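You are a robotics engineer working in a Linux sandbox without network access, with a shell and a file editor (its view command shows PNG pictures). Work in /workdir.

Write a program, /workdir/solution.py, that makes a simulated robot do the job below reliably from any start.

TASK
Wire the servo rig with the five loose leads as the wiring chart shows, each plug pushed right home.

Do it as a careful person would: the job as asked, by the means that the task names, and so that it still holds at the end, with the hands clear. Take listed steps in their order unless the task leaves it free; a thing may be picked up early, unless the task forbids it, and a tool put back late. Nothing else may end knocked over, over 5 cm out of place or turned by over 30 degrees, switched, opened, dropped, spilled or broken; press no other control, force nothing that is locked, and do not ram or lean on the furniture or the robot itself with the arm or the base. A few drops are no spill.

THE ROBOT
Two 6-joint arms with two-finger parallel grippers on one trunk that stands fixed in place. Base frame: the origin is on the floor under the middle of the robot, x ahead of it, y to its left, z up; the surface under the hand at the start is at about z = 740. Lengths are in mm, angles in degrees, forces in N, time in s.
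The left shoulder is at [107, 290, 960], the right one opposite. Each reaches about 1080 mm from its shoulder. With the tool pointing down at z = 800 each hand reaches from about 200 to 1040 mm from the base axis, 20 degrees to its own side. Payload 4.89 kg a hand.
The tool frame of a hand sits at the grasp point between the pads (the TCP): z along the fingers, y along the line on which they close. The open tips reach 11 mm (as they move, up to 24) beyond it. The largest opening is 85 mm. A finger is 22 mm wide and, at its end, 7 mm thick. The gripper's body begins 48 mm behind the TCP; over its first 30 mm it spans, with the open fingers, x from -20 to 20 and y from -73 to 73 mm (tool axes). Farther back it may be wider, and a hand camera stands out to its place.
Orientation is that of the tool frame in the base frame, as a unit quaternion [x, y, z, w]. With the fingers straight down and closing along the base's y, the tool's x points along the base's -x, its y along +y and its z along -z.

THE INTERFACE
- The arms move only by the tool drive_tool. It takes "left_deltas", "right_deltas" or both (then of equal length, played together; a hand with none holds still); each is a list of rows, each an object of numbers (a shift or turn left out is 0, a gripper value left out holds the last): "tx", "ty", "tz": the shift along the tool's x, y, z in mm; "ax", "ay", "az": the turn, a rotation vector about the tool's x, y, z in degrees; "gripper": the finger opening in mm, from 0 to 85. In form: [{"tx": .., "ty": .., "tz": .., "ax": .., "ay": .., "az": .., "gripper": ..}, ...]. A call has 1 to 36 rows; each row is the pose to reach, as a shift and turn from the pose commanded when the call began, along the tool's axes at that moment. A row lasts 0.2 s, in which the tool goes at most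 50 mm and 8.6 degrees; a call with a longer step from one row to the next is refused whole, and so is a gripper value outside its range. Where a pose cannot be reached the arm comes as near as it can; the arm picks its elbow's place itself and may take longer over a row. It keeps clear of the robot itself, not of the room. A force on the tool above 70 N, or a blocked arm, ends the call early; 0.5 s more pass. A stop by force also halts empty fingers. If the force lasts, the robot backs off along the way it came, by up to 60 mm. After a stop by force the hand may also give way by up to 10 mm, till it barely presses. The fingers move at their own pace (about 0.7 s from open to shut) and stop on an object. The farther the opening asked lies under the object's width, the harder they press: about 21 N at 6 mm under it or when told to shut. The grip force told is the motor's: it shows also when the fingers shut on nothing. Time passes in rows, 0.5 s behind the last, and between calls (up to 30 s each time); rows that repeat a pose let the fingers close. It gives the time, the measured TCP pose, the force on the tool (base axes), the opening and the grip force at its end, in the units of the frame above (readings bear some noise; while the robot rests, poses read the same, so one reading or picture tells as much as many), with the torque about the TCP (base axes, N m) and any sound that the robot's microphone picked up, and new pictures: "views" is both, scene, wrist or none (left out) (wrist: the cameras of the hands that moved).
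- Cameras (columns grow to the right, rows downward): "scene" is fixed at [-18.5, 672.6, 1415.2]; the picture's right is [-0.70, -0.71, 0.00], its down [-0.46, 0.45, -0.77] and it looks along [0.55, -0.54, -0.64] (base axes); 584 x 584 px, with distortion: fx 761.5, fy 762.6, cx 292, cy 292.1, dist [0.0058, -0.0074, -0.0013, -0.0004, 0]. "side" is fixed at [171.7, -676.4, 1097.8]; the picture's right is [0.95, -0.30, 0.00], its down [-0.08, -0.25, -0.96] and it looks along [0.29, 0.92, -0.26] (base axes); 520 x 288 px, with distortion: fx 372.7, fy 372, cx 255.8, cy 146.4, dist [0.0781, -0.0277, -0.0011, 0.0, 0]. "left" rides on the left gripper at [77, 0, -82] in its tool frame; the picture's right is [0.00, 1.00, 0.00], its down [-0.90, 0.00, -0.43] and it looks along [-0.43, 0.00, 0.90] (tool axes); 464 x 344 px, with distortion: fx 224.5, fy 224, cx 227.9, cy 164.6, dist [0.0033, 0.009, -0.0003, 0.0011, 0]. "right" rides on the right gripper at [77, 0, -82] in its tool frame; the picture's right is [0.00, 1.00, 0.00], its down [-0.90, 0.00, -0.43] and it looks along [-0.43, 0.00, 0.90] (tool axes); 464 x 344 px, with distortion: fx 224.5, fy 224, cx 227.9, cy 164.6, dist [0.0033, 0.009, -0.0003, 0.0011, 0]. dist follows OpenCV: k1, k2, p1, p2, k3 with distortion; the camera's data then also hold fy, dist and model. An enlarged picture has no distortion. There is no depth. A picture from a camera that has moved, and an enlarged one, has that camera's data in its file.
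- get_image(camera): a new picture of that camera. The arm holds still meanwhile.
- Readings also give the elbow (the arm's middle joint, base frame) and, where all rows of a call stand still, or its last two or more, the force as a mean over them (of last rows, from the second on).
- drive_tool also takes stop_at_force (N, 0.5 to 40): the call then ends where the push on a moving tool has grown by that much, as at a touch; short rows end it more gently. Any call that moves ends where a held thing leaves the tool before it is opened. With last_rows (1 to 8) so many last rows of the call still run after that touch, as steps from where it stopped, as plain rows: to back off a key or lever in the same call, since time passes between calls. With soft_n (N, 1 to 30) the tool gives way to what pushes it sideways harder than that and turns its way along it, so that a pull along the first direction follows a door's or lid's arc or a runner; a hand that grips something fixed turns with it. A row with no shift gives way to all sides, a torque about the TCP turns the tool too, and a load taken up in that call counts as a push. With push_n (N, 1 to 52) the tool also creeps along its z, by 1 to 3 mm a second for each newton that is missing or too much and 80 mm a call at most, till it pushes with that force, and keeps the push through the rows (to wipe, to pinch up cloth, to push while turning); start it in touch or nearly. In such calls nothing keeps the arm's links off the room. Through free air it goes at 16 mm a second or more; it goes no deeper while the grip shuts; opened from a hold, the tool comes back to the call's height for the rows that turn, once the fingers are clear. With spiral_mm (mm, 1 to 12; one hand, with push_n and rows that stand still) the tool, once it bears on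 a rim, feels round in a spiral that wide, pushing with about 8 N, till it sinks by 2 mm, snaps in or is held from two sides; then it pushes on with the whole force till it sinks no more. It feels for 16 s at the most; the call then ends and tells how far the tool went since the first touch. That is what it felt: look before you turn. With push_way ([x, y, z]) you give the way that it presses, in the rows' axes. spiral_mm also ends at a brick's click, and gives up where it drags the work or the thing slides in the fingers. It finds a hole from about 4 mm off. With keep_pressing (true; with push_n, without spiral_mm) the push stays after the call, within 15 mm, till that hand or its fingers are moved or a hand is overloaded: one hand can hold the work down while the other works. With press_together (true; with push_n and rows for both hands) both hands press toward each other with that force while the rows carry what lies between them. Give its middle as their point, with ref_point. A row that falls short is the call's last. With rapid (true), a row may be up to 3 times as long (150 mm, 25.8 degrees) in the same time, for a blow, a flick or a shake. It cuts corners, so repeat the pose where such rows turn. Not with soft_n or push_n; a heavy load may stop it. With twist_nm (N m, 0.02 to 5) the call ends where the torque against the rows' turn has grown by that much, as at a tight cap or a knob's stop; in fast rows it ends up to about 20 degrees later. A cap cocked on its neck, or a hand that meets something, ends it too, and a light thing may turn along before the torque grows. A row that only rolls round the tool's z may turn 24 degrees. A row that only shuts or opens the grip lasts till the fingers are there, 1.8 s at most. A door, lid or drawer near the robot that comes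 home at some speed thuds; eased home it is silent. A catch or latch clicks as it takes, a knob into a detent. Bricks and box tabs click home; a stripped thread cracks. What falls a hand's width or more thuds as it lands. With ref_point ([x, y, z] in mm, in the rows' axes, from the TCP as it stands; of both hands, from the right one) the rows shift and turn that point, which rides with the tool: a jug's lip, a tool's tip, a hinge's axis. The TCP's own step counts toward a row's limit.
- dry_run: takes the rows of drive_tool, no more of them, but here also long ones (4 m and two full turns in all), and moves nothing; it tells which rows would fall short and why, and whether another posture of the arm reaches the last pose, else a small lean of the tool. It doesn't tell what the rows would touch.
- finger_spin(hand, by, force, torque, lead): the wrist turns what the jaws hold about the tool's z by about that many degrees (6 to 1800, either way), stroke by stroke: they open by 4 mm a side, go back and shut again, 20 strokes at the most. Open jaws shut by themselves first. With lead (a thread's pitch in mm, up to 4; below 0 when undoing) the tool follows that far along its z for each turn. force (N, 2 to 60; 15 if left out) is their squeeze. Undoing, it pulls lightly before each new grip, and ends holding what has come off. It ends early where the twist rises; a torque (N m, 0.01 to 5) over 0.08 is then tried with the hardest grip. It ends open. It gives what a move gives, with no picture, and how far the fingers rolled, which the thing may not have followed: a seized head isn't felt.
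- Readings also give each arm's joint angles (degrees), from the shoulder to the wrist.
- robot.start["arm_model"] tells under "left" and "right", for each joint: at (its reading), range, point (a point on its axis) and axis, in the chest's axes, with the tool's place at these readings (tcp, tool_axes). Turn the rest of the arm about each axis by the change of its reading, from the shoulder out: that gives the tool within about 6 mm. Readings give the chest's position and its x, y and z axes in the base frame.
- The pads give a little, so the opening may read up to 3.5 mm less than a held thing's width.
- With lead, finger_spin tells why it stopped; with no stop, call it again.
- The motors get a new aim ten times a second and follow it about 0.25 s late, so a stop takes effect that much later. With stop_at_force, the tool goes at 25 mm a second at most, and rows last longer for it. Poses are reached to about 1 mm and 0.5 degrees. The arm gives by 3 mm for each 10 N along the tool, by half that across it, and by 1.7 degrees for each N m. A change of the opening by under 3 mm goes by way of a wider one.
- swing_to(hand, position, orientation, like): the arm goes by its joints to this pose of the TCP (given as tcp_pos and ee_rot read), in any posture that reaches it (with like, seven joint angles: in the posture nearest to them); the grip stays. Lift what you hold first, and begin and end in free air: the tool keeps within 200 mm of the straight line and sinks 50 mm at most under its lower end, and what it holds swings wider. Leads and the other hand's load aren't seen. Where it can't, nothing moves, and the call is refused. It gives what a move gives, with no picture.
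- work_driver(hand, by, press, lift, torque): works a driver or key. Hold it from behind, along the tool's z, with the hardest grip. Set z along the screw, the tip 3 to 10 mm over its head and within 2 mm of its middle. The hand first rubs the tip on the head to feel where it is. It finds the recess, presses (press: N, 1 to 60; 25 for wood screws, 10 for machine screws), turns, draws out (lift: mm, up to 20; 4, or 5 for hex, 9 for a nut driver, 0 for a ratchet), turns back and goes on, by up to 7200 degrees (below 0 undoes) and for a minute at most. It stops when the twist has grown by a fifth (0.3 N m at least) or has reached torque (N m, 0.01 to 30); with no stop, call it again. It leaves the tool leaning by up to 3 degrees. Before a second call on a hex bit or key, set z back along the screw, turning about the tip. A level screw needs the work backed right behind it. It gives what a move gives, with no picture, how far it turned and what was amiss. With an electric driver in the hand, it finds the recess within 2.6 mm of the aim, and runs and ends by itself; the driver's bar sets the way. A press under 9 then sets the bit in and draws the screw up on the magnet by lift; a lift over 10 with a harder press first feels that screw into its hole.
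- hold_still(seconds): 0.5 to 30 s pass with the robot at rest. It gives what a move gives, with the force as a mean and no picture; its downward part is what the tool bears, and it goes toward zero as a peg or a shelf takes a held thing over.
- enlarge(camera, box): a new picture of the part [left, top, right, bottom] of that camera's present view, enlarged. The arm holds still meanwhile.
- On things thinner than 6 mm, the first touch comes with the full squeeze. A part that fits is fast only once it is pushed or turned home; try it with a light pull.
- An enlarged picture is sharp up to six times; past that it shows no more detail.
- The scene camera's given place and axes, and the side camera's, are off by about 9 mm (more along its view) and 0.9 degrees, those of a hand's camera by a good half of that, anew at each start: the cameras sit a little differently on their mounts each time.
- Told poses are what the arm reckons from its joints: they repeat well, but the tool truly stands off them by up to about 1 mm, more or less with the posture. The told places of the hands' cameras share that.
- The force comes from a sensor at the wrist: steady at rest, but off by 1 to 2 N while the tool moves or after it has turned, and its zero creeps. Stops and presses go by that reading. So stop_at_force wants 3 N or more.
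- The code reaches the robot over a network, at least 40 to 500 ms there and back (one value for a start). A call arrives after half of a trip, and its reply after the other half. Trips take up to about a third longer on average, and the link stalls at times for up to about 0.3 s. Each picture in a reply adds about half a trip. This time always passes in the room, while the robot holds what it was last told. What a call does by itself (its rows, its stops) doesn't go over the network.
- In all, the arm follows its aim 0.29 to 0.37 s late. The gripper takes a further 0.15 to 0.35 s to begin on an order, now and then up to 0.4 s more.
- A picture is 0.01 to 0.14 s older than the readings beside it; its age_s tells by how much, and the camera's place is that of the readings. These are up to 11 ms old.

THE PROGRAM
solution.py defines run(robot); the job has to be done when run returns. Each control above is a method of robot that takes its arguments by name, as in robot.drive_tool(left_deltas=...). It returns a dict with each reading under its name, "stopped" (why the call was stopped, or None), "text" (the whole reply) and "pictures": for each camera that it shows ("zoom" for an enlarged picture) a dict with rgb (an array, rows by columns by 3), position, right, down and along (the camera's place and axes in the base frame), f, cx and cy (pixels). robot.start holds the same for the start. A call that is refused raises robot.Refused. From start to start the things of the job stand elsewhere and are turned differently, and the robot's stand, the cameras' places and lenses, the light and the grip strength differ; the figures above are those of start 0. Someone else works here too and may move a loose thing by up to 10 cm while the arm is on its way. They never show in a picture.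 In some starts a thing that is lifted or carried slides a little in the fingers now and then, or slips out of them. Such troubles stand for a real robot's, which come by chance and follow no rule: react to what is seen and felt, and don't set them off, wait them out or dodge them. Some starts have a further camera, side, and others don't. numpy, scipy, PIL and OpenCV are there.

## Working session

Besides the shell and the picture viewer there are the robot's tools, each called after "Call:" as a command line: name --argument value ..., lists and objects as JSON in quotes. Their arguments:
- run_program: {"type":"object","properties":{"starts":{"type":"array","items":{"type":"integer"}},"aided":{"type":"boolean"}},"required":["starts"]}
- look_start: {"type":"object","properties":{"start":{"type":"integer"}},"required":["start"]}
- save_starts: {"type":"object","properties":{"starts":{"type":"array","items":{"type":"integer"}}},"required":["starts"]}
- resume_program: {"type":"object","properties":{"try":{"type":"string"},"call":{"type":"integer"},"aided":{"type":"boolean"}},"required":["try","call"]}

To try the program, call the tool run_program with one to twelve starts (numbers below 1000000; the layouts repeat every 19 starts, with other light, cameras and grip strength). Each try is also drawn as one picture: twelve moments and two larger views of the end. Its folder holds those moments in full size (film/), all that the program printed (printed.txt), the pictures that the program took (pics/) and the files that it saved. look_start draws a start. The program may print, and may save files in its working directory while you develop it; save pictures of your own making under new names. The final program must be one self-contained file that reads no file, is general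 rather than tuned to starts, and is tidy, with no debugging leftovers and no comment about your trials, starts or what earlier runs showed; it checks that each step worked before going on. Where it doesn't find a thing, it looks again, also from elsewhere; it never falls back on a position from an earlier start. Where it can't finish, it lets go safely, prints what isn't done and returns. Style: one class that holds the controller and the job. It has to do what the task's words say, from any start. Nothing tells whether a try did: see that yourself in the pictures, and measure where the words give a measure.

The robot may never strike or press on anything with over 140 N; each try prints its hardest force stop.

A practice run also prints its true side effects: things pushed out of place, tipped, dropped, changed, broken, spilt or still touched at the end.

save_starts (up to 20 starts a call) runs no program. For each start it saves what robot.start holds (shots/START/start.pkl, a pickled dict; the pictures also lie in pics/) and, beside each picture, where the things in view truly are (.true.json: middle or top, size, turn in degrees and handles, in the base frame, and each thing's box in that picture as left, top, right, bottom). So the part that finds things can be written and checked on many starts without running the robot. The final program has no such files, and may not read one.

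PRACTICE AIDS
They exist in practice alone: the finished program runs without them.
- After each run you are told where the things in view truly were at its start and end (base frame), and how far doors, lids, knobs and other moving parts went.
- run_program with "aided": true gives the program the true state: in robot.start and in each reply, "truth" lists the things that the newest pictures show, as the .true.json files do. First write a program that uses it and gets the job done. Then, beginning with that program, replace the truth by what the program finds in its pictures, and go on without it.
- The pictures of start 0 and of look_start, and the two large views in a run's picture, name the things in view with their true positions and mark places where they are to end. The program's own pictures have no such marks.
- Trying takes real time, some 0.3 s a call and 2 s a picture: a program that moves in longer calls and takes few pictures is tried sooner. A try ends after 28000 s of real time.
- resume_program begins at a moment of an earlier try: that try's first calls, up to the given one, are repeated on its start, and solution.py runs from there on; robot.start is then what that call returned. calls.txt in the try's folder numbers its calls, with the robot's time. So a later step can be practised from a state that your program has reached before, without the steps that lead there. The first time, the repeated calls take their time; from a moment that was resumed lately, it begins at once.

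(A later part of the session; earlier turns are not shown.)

View /workdir/v/a.png

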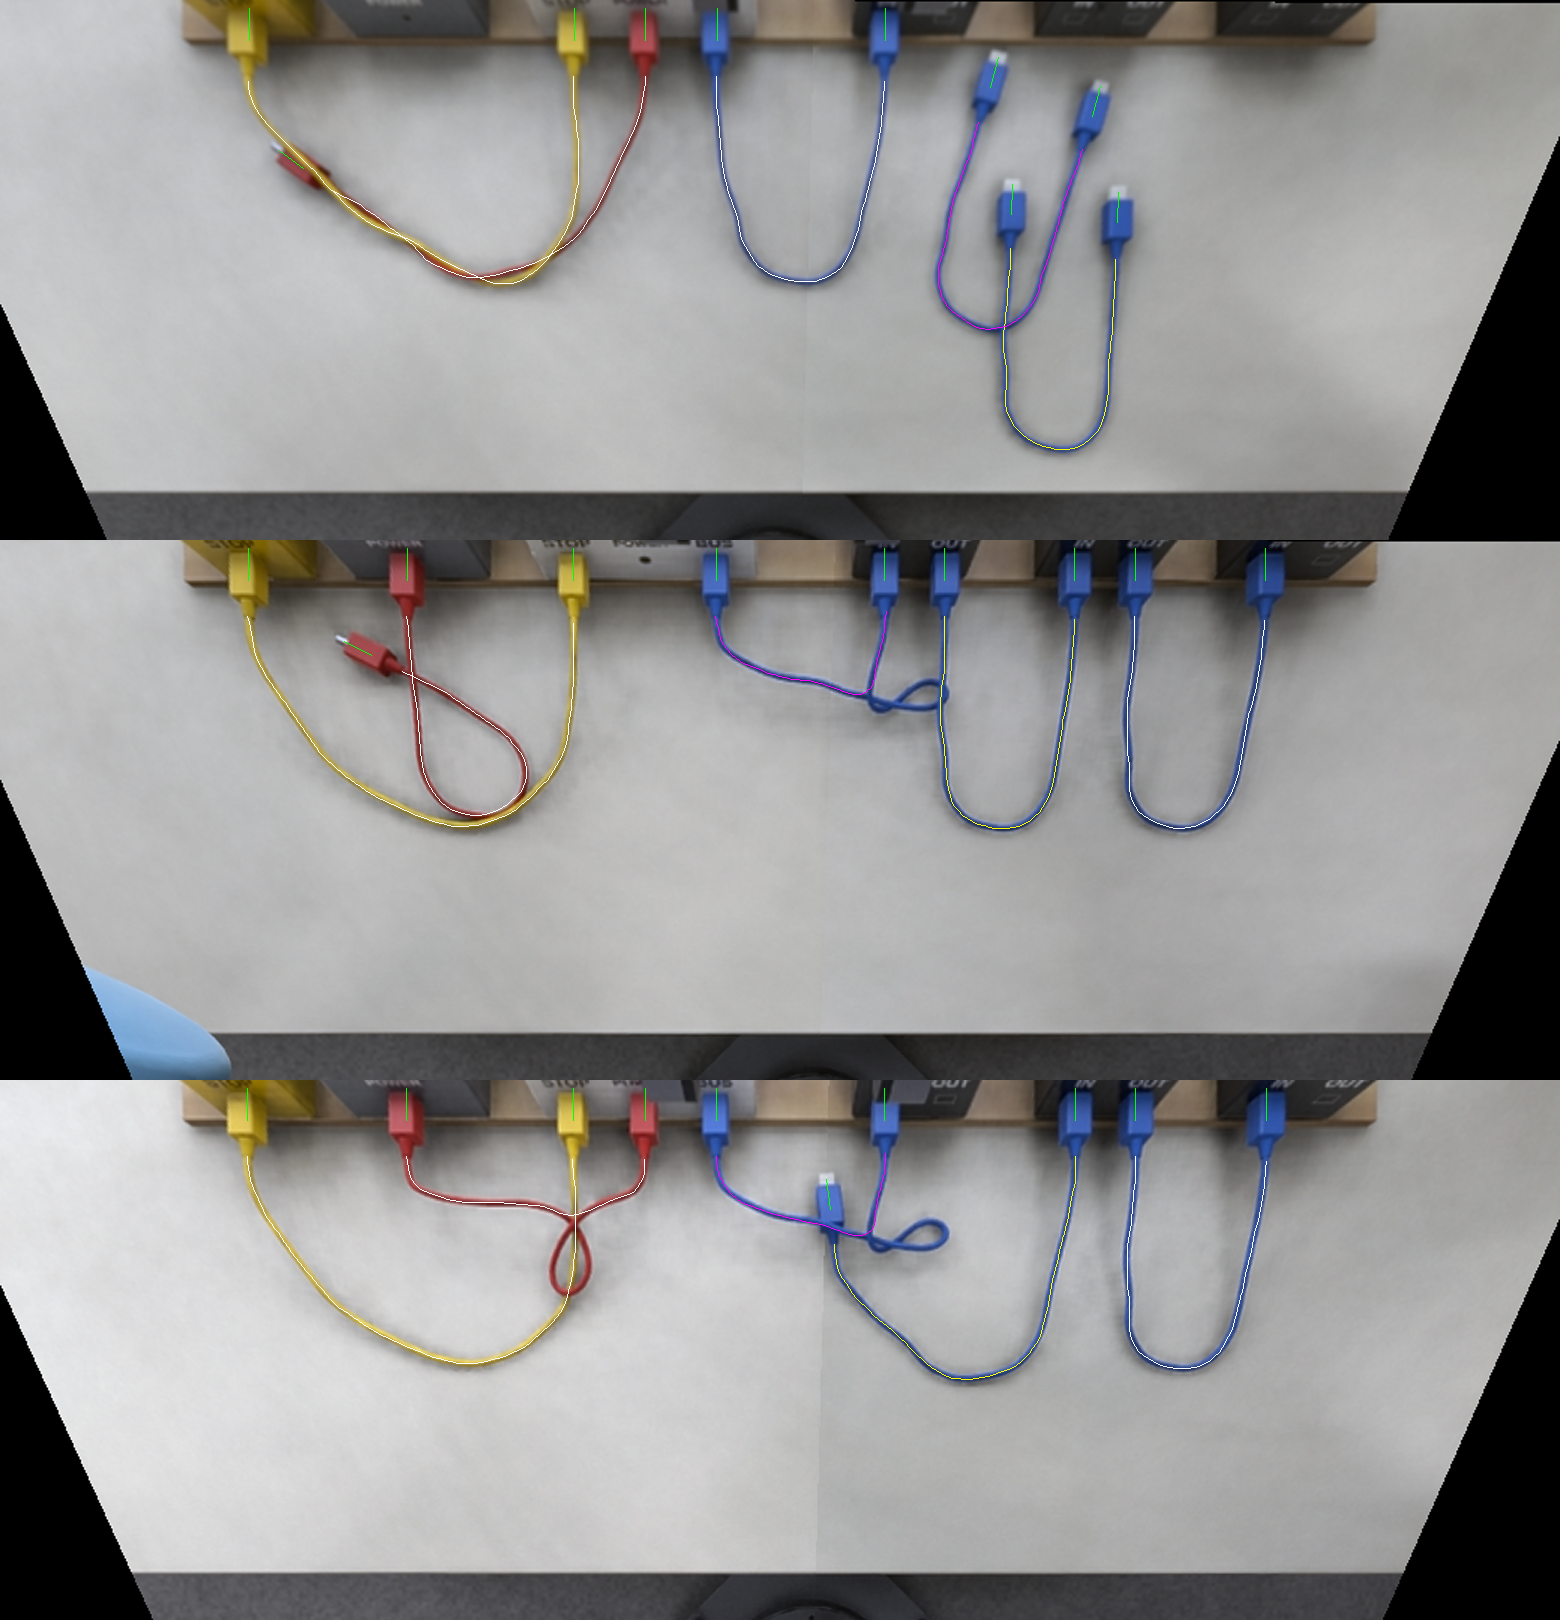

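```bash
cd /workdir && wc -l src/*.py debug.py && cat mk.sh && cat src/00_head.py src/10_geo.py
```

```text
   78 src/00_head.py
  216 src/10_geo.py
  239 src/20_leads.py
  339 src/30_plan.py
  151 src/50_ctl.py
  324 src/60_job.py
   28 debug.py
 1375 total
#!/bin/bash
cd /workdir; cat src/*.py > core.py; cat core.py debug.py > solution.py; python3 -c "import core"
"""Wire the servo rig as its chart shows, with the two hand cameras as the only eyes.

Each hand first calibrates its camera on the rig's sockets. It then repeats one cycle: survey
the table, choose a plug, grip it, push it into its socket, and check the result.

Lengths are in mm and angles in degrees. The rig's frame has its origin on the table under the
middle of the socket faces, with x into the sockets, y to the left and z up. A plug's frame has
its origin in the middle of the body, with x towards the metal tip.
"""
import collections
import functools
import itertools
from types import SimpleNamespace

import cv2
import numpy as np
from scipy import ndimage
from scipy.optimize import least_squares
from scipy.spatial.distance import cdist
from scipy.spatial.transform import Rotation

# The rig: each socket's place along it and how its mouth looks.
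SOCKETS = {
    "STOP": (335, "wide hole"),
    "BATTERY POWER": (235, "ringed hole"),
    "CONTROLLER STOP": (130, "wide hole"),
    "CONTROLLER POWER": (85, "narrow hole"),
    "CONTROLLER BUS": (40, "slot"),
    "SHOULDER IN": (-66, "ringed slot"),
    "SHOULDER OUT": (-104, "ringed slot"),
    "ELBOW IN": (-186, "ringed slot"),
    "ELBOW OUT": (-224, "ringed slot"),
    "WRIST IN": (-306, "ringed slot"),
    "WRIST OUT": (-344, "ringed slot"),
}
SOCKET_HEIGHT = 30.0
TABLE_EDGE = -295.0
LANDMARKS = [("red", (39, 335, 77)), ("orange", (64, -93, 66)),
             ("orange", (65, -205, 66)), ("orange", (64, -317, 66))]

# The wiring chart: the lead's colour, its left socket and its right socket.
CHART = [
    ("yellow", "STOP", "CONTROLLER STOP"),
    ("red", "BATTERY POWER", "CONTROLLER POWER"),
    ("blue", "CONTROLLER BUS", "SHOULDER IN"),
    ("blue", "SHOULDER OUT", "ELBOW IN"),
    ("blue", "ELBOW OUT", "WRIST IN"),
]
SOCKET_COLOURS = {socket: colour for colour, *sockets in CHART for socket in sockets}

# The leads.
BODY = np.array([26.0, 16.0, 14.0])
BOOT_END = -23.0
TIP_LENGTH = {"yellow": 12.0, "red": 12.0, "blue": 10.0}
CABLE_LENGTH = {"yellow": 360.0, "red": 300.0, "blue": 300.0}
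CABLE_RADIUS = 1.8

# The robot.
TABLE_Z = 740.0
UP = np.array([0.0, 0.0, 1.0])
BASE_FRAME = (np.zeros(3), np.eye(3))
SIDES = {"left": 1, "right": -1}
HANDS = {"yellow": "left", "red": "left", "blue": "right"}
CAMERA_PLACE = np.array([77.0, 0.0, -82.0])
CAMERA_AXIS = np.array([-0.43, 0.0, 0.903])
FINGER_REACH = 24.0
CARRY_HEIGHT = 80.0
HOVER_BOX = (150, 85, 306, 205)
GRIP_BOX = (178, 160, 278, 270)
PULL_HEIGHT = 17.0
WRIST_RANGE = 135.0
# The hand as boxes: back, front, reach past the pad's face, and height over the fingertips.
HAND_OUTLINE = [(-11, 11, 7, 0), (-7.5, 7.5, 14, 6), (-15, 15, 33, 38), (-20, 20, 55, 60),
                (-105, -50, 25, 80)]

# The planner's cost of a plug that cannot be gripped where it lies.
BLOCKED = 10.0
MOST_STEPS = 45


# ---------------------------------------------------------------- geometry

def turn(axis, degrees):
    return cv2.Rodrigues(np.radians(degrees) * np.eye(3)["xyz".index(axis)])[0]


def wrap(degrees):
    return (degrees + 180.0) % 360.0 - 180.0


def direction(degrees):
    angle = np.radians(degrees)
    return np.stack([np.cos(angle), np.sin(angle)], -1)


def bearing(vectors):
    return np.degrees(np.arctan2(vectors[..., 1], vectors[..., 0]))


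def changed(thing, **changes):
    return SimpleNamespace(**{**vars(thing), **changes})


def tool_axes(yaw=0.0, tilt=0.0, spin=0.0):
    """Fingers down, leaning forward by tilt, with the camera looking towards yaw."""
    return turn("z", yaw) @ turn("y", 180.0 - tilt) @ turn("z", spin)


def rig_frame(pose):
    """Origin and axes of the rig from its x, y, z and yaw."""
    return np.array(pose[:3]), turn("z", pose[3])


def socket_place(name):
    return np.array([0.0, SOCKETS[name][0], SOCKET_HEIGHT])


def make_view(picture):
    """A picture with its camera's data, in the base frame."""
    u, _, vt = np.linalg.svd(np.array([picture[k] for k in ("right", "down", "along")], float).T)
    return SimpleNamespace(
        rgb=np.asarray(picture["rgb"], np.float32), place=np.array(picture["position"], float),
        axes=u @ vt, focal=np.array([picture["f"], picture.get("fy", picture["f"])]),
        centre=np.array([picture["cx"], picture["cy"]]), dist=picture.get("dist"))


def reframe(view, origin, axes, mount=np.zeros(6)):
    """The view in another frame, with the camera moved by its mounting error."""
    place = view.place + view.axes @ mount[:3]
    camera_axes = view.axes @ Rotation.from_rotvec(mount[3:], degrees=True).as_matrix()
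    return changed(view, place=(place - origin) @ axes, axes=axes.T @ camera_axes)


def project(view, points):
    local = (np.asarray(points, float) - view.place) @ view.axes
    depth = np.maximum(local[..., 2], 1e-3)
    x, y = local[..., 0] / depth, local[..., 1] / depth
    if view.dist is not None:
        k1, k2, p1, p2, k3 = view.dist[:5]
        r = np.minimum(x * x + y * y, 4.0)
        gain = 1 + r * (k1 + r * (k2 + r * k3))
        x, y = (x * gain + 2 * p1 * x * y + p2 * (r + 2 * x * x),
                y * gain + 2 * p2 * x * y + p1 * (r + 2 * y * y))
    return np.stack([x, y], -1) * view.focal + view.centre


def in_picture(view, pixels, margin=0.0):
    size = np.array(view.rgb.shape[1::-1]) - 1
    return np.all((pixels >= margin) & (pixels <= size - margin), -1)


def sample(image, pixels):
    pixels = np.clip(pixels, -1e4, 1e4).astype(np.float32)
    return cv2.remap(image, pixels[..., 0], pixels[..., 1], cv2.INTER_LINEAR)


def plane_points(xs, ys, z):
    """A level grid, indexed by x and then y."""
    x, y = np.meshgrid(xs, ys, indexing="ij")
    return np.stack([x, y, np.full(x.shape, float(z))], -1)


def seen_at_height(eye, point, z):
    """Where the line of sight through a point meets the level z."""
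    return (eye + (point - eye) * (z - eye[2]) / (point[2] - eye[2]))[:2]


# ---------------------------------------------------------------- colours

def balance(rgb):
    """Scale the channels so that the table, the largest pale thing in view, comes out grey."""
    pixels = rgb[::3, ::3].reshape(-1, 3)
    top, low = pixels.max(1), pixels.min(1)
    pale = pixels[(low > 0.6 * top) & (top > 0.55 * np.percentile(top, 85))]
    if len(pale) < 100:
        return rgb
    grey = np.median(pale, 0)
    return rgb * (grey.mean() / grey).astype(np.float32)


def colour_strength(rgb, colour):
    """How strongly each pixel has the colour: 0 on the table, about 0.5 on a thing of it."""
    r, g, b = np.moveaxis(rgb, -1, 0)
    excess = {"blue": np.minimum(b - r, 2.5 * (b - g)),
              "red": r - g - 2 * np.maximum(g - b, 0),
              "yellow": np.minimum(r, g) - b - np.maximum(r - 1.15 * g, 0),
              "orange": np.minimum(1.5 * (r - 1.2 * g), 3 * (g - b))}[colour]
    return excess / (rgb.max(-1) + 25.0)


# ---------------------------------------------------------------- finding the rig

def landmark_blobs(view, colour, height):
    """Middles of the blobs of a colour that have the size of the button or of a servo's horn."""
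    xs, ys = np.arange(250.0, 950.0, 2), np.arange(-750.0, 750.0, 2)
    strength = colour_strength(balance(view.rgb), colour)
    mask = sample(strength, project(view, plane_points(xs, ys, TABLE_Z + height))) > 0.25
    mask = ndimage.binary_opening(ndimage.binary_closing(mask, np.ones((3, 3))), np.ones((3, 3)))
    _, _, stats, middles = cv2.connectedComponentsWithStats(mask.astype(np.uint8))
    return [np.array([xs[0] + 2 * row, ys[0] + 2 * column])
            for (column, row), area in zip(middles[1:], stats[1:, 4] * 4) if 250 < area < 1600]


def locate_rig(views):
    """The rig's rough pose from the stop button and the three horns, or None."""
    model = np.array([complex(*place[:2]) for _, place in LANDMARKS])
    kinds = {(colour, place[2]) for colour, place in LANDMARKS}
    blobs = {colour: np.array([complex(*middle) for view in views
                               for middle in landmark_blobs(view, colour, height)])
             for colour, height in kinds}
    found = [blobs[colour] for colour, _ in LANDMARKS]
    if not all(len(candidates) for candidates in found):
        return None
    best, best_miss = None, 14.0
    for button, horn in itertools.product(found[0], found[-1]):
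        heading = np.exp(1j * np.angle((horn - button) / (model[-1] - model[0])))
        expected = (button + horn) / 2 + heading * (model - (model[0] + model[-1]) / 2)
        nearest = np.array([c[np.argmin(abs(c - e))] for c, e in zip(found, expected)])
        miss = abs(nearest - expected).max()
        if miss < best_miss:
            origin = (nearest - heading * model).mean()
            best = np.array([origin.real, origin.imag, TABLE_Z, np.degrees(np.angle(heading))])
            best_miss = miss
    return best


FACE_STEP = 0.25


def mouth_template(kind):
    """The look of a socket's mouth from the front."""
    z, y = np.mgrid[-28:29, -38:39] * FACE_STEP
    if "slot" in kind:
        outside = np.maximum(abs(y) - 5.8, abs(z) - 3.55)
    else:
        outside = np.hypot(y, z) - (4.6 if kind == "wide hole" else 3.35)
    hole = np.clip(0.5 - outside / FACE_STEP, 0, 1)
    ring = np.clip(1.7 - abs(outside - 0.3) / FACE_STEP, 0, 1)
    look = {"ringed slot": ring - 0.08 * hole, "ringed hole": ring - 0.7 * hole}.get(kind, -hole)
    return cv2.GaussianBlur(look.astype(np.float32), (0, 0), 1.4)


def mouth_scores(view, name, reach):
    """How well the socket's mouth fits at each shift along the face (rows: up, columns: left)."""
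    template = mouth_template(SOCKETS[name][1])
    rows, columns = np.array(template.shape) // 2 + int(reach / FACE_STEP)
    z, y = np.mgrid[-rows:rows + 1, -columns:columns + 1] * FACE_STEP
    pixels = project(view, socket_place(name) + np.stack([0 * y, y, z], -1))
    face = sample(view.rgb.mean(-1), pixels)
    return cv2.matchTemplate(face, template, cv2.TM_CCOEFF_NORMED)


def find_mouths(view, reach):
    """Pixels of the sockets' mouths, sought as one pattern within reach of where they should be."""
    names = [n for n in SOCKETS if in_picture(view, project(view, socket_place(n)), 18)]
    if not names:
        return {}
    scores = {name: mouth_scores(view, name, reach) for name in names}
    slack = 2 * int(min(reach, 3.5) / FACE_STEP) + 1
    pattern = sum(np.maximum(ndimage.maximum_filter(s, slack), 0) ** 2 for s in scores.values())
    near = ndimage.maximum_filter(pattern == pattern.max(), slack)
    mouths = {}
    for name, score in scores.items():
        row, column = np.unravel_index(np.argmax(score * near), score.shape)
        if score[row, column] > 0.5 and 0 < min(row, column) and max(row, column) < len(score) - 1:
            patch = score[row - 1:row + 2, column - 1:column + 2]
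            peak = np.array([column + peak_shift(patch[1]), row + peak_shift(patch[:, 1])])
            shift = (peak - len(score) // 2) * FACE_STEP
            mouths[name] = project(view, socket_place(name) + np.r_[0, shift])
    return mouths


def peak_shift(three):
    bend = three[0] - 2 * three[1] + three[2]
    return float(np.clip(0.5 * (three[0] - three[2]) / min(bend, -1e-6), -1, 1))


def adjust(sightings, state, rough_pose):
    """Fit the rig's pose (4 values) and the camera's mounting error (6) to sighted mouths."""
    prior = np.r_[rough_pose, np.zeros(6)]
    spread = np.array([12, 12, 1.5, 1.5, 4, 4, 4, 0.6, 0.6, 0.6])

    def misses(values):
        parts = [np.zeros(0)]
        for view, mouths in sightings:
            if mouths:
                seen = reframe(view, *rig_frame(values[:4]), values[4:])
                pixels = project(seen, [socket_place(name) for name in mouths])
                parts.append((pixels - list(mouths.values())).ravel())
        return np.concatenate(parts)

    fit = least_squares(lambda v: np.r_[misses(v) / 0.4, 0.6 * (v - prior) / spread], state,
                        loss="soft_l1", x_scale=spread)
    return fit.x, abs(misses(fit.x))
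```

```bash
cd /workdir && cat src/20_leads.py
```

```text
# ---------------------------------------------------------------- finding plugs

def top_view(views, xs, ys, z):
    """Views from one place joined into a picture of the level z (rows: x, columns: y)."""
    points, step, eye = plane_points(xs, ys, z), xs[1] - xs[0], views[0].place
    rgb = np.zeros(points.shape, np.float32)
    for view in views:
        pixels = project(view, points)
        inside = in_picture(view, pixels)
        rgb[inside] = sample(balance(view.rgb), pixels)[inside]
    return SimpleNamespace(
        rgb=rgb, place=eye, axes=np.array([[0.0, 1, 0], [1, 0, 0], [0, 0, -1]]), dist=None,
        focal=np.full(2, (eye[2] - z) / step), centre=(eye[1::-1] - [ys[0], xs[0]]) / step,
        xs=xs, ys=ys, z=z)


def colour_mask(rgb, colour):
    """0 off the colour and 1 on it, with soft edges."""
    return np.clip((colour_strength(rgb, colour) - 0.1) / 0.2, 0, 1)


def map_value(image, top, points):
    """A top view's image at points (x, y) of its level."""
    step = top.xs[1] - top.xs[0]
    cells = (np.asarray(points) - [top.xs[0], top.ys[0]]) / step
    return ndimage.map_coordinates(image, np.moveaxis(cells, -1, 0), order=1)


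def outline_distance(view, pixels, place, axes):
    """Signed distance (mm) of pixels from the outline of a plug's body and boot."""
    rounding = 1.5
    corners = np.array(list(itertools.product((-1, 1), repeat=3))) * (BODY / 2 - rounding)
    spine = np.array([[-13.0, 0, 0], [BOOT_END + 0.5, 0, 0], [BOOT_END - 20, 0, 0]])
    points = place + np.vstack([corners, spine]) @ axes.T
    image = project(view, points)
    scale = view.focal.mean() / ((points - view.place) @ view.axes[:, 2])

    def from_segment(a, b):
        share = np.clip((pixels - a) @ (b - a) / max((b - a) @ (b - a), 1e-9), 0, 1)
        return np.linalg.norm(pixels - a - share[:, None] * (b - a), axis=1), share

    hull = image[cv2.convexHull(image[:8].astype(np.float32), returnPoints=False).ravel()]
    edges = list(zip(hull, np.roll(hull, -1, 0)))
    inside = np.all([(pixels - a) @ [a[1] - b[1], b[0] - a[0]] >= 0 for a, b in edges], 0)
    body = np.min([from_segment(a, b)[0] for a, b in edges], 0) * np.where(inside, -1, 1)
    boot, share = from_segment(image[8], image[9])
    cable, _ = from_segment(image[9], image[10])
    return np.min([body / scale[:8].mean() - rounding, cable / scale[9] - CABLE_RADIUS,
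                   boot / scale[8:10].mean() - (4.0 - 1.5 * share) + 0.7 * (share >= 1)], 0)


def plug_axes(heading, pitch=0.0):
    return turn("z", heading) @ turn("y", pitch)


def fit_plug(view, mask, guess, spread):
    """Fit a plug's outline to a colour mask.

    The pose is x, y, z, heading and pitch; spread says how far each may be off (0: it is known).
    Gives the pose and the share of the outline's inside that has the colour.
    """
    guess, spread = np.array(guess, float), np.array(spread, float)
    free, pose = spread > 0, guess.copy()
    pixel = ((guess[:3] - view.place) @ view.axes[:, 2]) / view.focal.mean()

    def distance(pixels, values):
        pose[free] = values
        return outline_distance(view, pixels, pose[:3], plug_axes(*pose[3:]))

    def around(blur):
        stride, radius = max(1, int(blur / pixel)), int(42 / pixel)
        middle = project(view, pose[:3]).astype(int)
        grid = np.mgrid[-radius:radius:stride, -radius:radius:stride].reshape(2, -1).T + middle
        cut = project(view, pose[:3] + plug_axes(*pose[3:]) @ [BOOT_END - 5, 0, 0])
        grid = grid[in_picture(view, grid) & ((grid - cut) @ (middle - cut) > 0)]
        return grid, distance(grid, pose[free]), mask[grid[:, 1], grid[:, 0]]

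    for blur in (1.5, max(0.3, 0.7 * pixel)):
        grid, outside, seen = around(blur)
        band = abs(outside) < 5 * blur
        if band.sum() < 30:
            return guess, 0.0
        grid, seen = grid[band], seen[band]
        weight = 40 / np.sqrt(len(seen))

        def misses(values):
            drawn = 0.5 - 0.5 * np.tanh(distance(grid, values) / blur)
            return np.r_[weight * (drawn - seen), 0.3 * (values - guess[free]) / spread[free]]

        pose[free] = least_squares(misses, pose[free], x_scale=spread[free], method="lm",
                                   xtol=1e-5, ftol=1e-4, max_nfev=80).x
    _, outside, seen = around(1.0)
    return pose, float(seen[outside < -0.5].mean()) if (outside < -0.5).any() else 0.0


def plug_template(heading):
    """Weights that respond to a plug's body and boot, and not to cables."""
    x, y = np.mgrid[-30:31, -30:31]
    cos, sin = direction(heading)
    along, across = x * cos + y * sin, abs(y * cos - x * sin)
    body = (abs(along) <= 12) & (across <= 7)
    boot = (along < -15) & (along > -29) & (across <= 2)
    shoulders = (along < -19) & (along > -27) & (across > 6) & (across < 11)
    front = (along > 17) & (along < 24) & (across < 8)
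    sides = (abs(along) <= 12) & (across > 11) & (across < 16)
    parts = ((body, 0.8), (boot, 0.2), (shoulders, -0.1), (front, -0.2), (sides, -0.25))
    return sum(part * weight / part.sum() for part, weight in parts).astype(np.float32)


def find_plugs(top, mask, count, known):
    """Poses of up to count more plugs that lie on the table, in a top view of 1 mm a pixel.

    Where a cable of another colour may hide a part of a plug, the mask counts half.
    """
    if count == 0:
        return []
    colourful = np.ptp(top.rgb, axis=-1) > 0.3 * (top.rgb.max(-1) + 25)
    beside = ndimage.maximum_filter(mask, 13) * colourful * (top.xs[:, None] < -8)
    mask = np.maximum(mask, 0.5 * beside).astype(np.float32)
    for plug in known:
        outside = outline_distance(top, np.c_[columns, rows], plug.pose[:3], plug_axes(0))
        mask[rows[outside < 3], columns[outside < 3]] = 0
    headings = np.arange(-180, 180, 10)
    responses = np.array([cv2.filter2D(mask, -1, plug_template(h)) for h in headings])
    best, x, y = responses.max(0), *np.meshgrid(top.xs, top.ys, indexing="ij")
    plugs = []
    while len(plugs) < count and best.max() > 0.4:
        row, column = np.unravel_index(best.argmax(), best.shape)
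        guess = [top.xs[row], top.ys[column], BODY[2] / 2,
                 headings[responses[:, row, column].argmax()], 0]
        pose, cover = fit_plug(top, mask, guess, (3, 3, 0, 10, 0))
        best[np.hypot(x - guess[0], y - guess[1]) < 14] = 0
        if cover > 0.55 and all(np.linalg.norm(pose[:2] - p[:2]) > 13 for p in plugs):
            plugs.append(pose)
    return plugs


def shortfall(view, mask, home):
    """How far a plug's rear is from that of a plug at home; infinite if there is none."""
    row = int(project(view, home[:3] - [5, 0, 0])[1])
    pose, cover = fit_plug(changed(view, rgb=view.rgb[:row]), mask, home, (3, 3, 0, 0, 0))
    return max(home[0] - pose[0], 0.6 * abs(pose[1] - home[1])) if cover > 0.5 else np.inf


# ---------------------------------------------------------------- tracing cables

TRACE_STEP = 4.0


def boot_end(top, pose):
    """Where a plug's cable begins in a top view."""
    return seen_at_height(top.place, pose[:3] + plug_axes(*pose[3:]) @ [BOOT_END, 0, 0], top.z)


def follow_cable(top, toll, start, ends, length):
    """The likeliest course of a cable of about this length from one plug to each of some others.

    A beam search that pays toll for every step off the cable's colour, and also for bending.
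    A course may be short of the length, at a price, as it passes over a tight kink.
    Gives (cost, points, total turn) by the end's index.
    """
    bends = np.arange(-25.0, 26.0, 5.0)
    places, headings = boot_end(top, start)[None], np.array([start[3] + 180.0])
    costs, trail, courses = np.zeros(1), [], {}
    goals = [boot_end(top, end) for end in ends]
    for count in range(1, int(1.15 * length / TRACE_STEP)):
        parents = np.repeat(np.arange(len(costs)), len(bends))
        bend = np.tile(bends, len(costs))
        headings = headings[parents] + bend
        steps = TRACE_STEP * direction(headings)
        places = places[parents] + steps
        costs = costs[parents] + (bend / 16) ** 2 + 2 + sum(
            map_value(toll - 1, top, places - share * steps) for share in (0, 0.5))
        order = np.argsort(costs)[:12000]
        cells = np.round(np.c_[places / 1.5, headings / 10][order]) @ [1e6, 1e3, 1]
        keep = order[np.sort(np.unique(cells, return_index=True)[1])[:1200]]
        places, headings, costs = places[keep], headings[keep], costs[keep]
        trail.append((places, parents[keep]))
        if count * TRACE_STEP < 0.6 * length:
            continue
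        excess = max((count * TRACE_STEP - length) / 7.0, -6.0)
        for index, (goal, end) in enumerate(zip(goals, ends)):
            gap, kink = np.linalg.norm(places - goal, axis=1), wrap(end[3] - headings)
            total = costs + (gap / 2.5) ** 2 + (kink / 20) ** 2 + excess ** 2
            state = int(total.argmin())
            if total[state] < courses.get(index, [np.inf])[0]:
                cost, whole_turn = total[state], headings[state] + kink[state] - start[3] - 180
                points = []
                for earlier, links in reversed(trail):
                    points.append(earlier[state])
                    state = links[state]
                courses[index] = (cost, np.array([boot_end(top, start)] + points[::-1]), whole_turn)
    return courses


def pairings(items):
    """All ways to split the items into pairs."""
    if not items:
        yield []
    for partner in items[1:]:
        for rest in pairings([item for item in items[1:] if item != partner]):
            yield [(items[0], partner)] + rest


def trace_leads(top, masks, colour, plugs, earlier):
    """Join the plugs of one colour in pairs by their cables; gives the leads and how sure it is.

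    Pairs that lie as one of the earlier leads lay are favoured, the more so once plugged in.
    """
    ridge = cv2.GaussianBlur(np.maximum(colour_strength(top.rgb, colour), 0), (0, 0), 1.0)
    level = np.maximum(ndimage.maximum_filter(ridge, 7), 0.15)
    hidden = np.max([mask for other, mask in masks.items() if other != colour], 0)
    toll = np.clip(1 - ridge / level, 0, 1) * (1 - 0.6 * hidden)
    courses = {}
    for a in range(len(plugs) - 1):
        found = follow_cable(top, toll, plugs[a].pose, [p.pose for p in plugs[a + 1:]],
                             CABLE_LENGTH[colour])
        courses.update({(a, a + 1 + k): course for k, course in found.items()})

    def novelty(pair):
        moves = [sum(np.linalg.norm(plugs[k].pose[:2] - end.pose[:2]) for k, end in zip(pair, ends))
                 for lead in earlier for ends in (lead.ends, lead.ends[::-1])]
        return min(moves + [120]) / (3 if all(plugs[k].socket for k in pair) else 10)

    def cost(pairs):
        shared = sum((np.linalg.norm(courses[p][1][:, None] - courses[q][1], axis=2).min(1) < 2.6)
                     .sum() for p, q in itertools.combinations(pairs, 2))
        return sum(courses[pair][0] + novelty(pair) for pair in pairs) + 1.5 * shared

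    ranked = sorted((cost(pairs), pairs) for pairs in pairings(list(range(len(plugs)))))
    leads = []
    for a, b in ranked[0][1]:
        cost, points, whole_turn = courses[a, b]
        leads.append(SimpleNamespace(colour=colour, ends=[plugs[a], plugs[b]], course=points,
                                     turn=whole_turn, cost=cost))
    return leads, ranked[1][0] - ranked[0][0] if len(ranked) > 1 else np.inf
```

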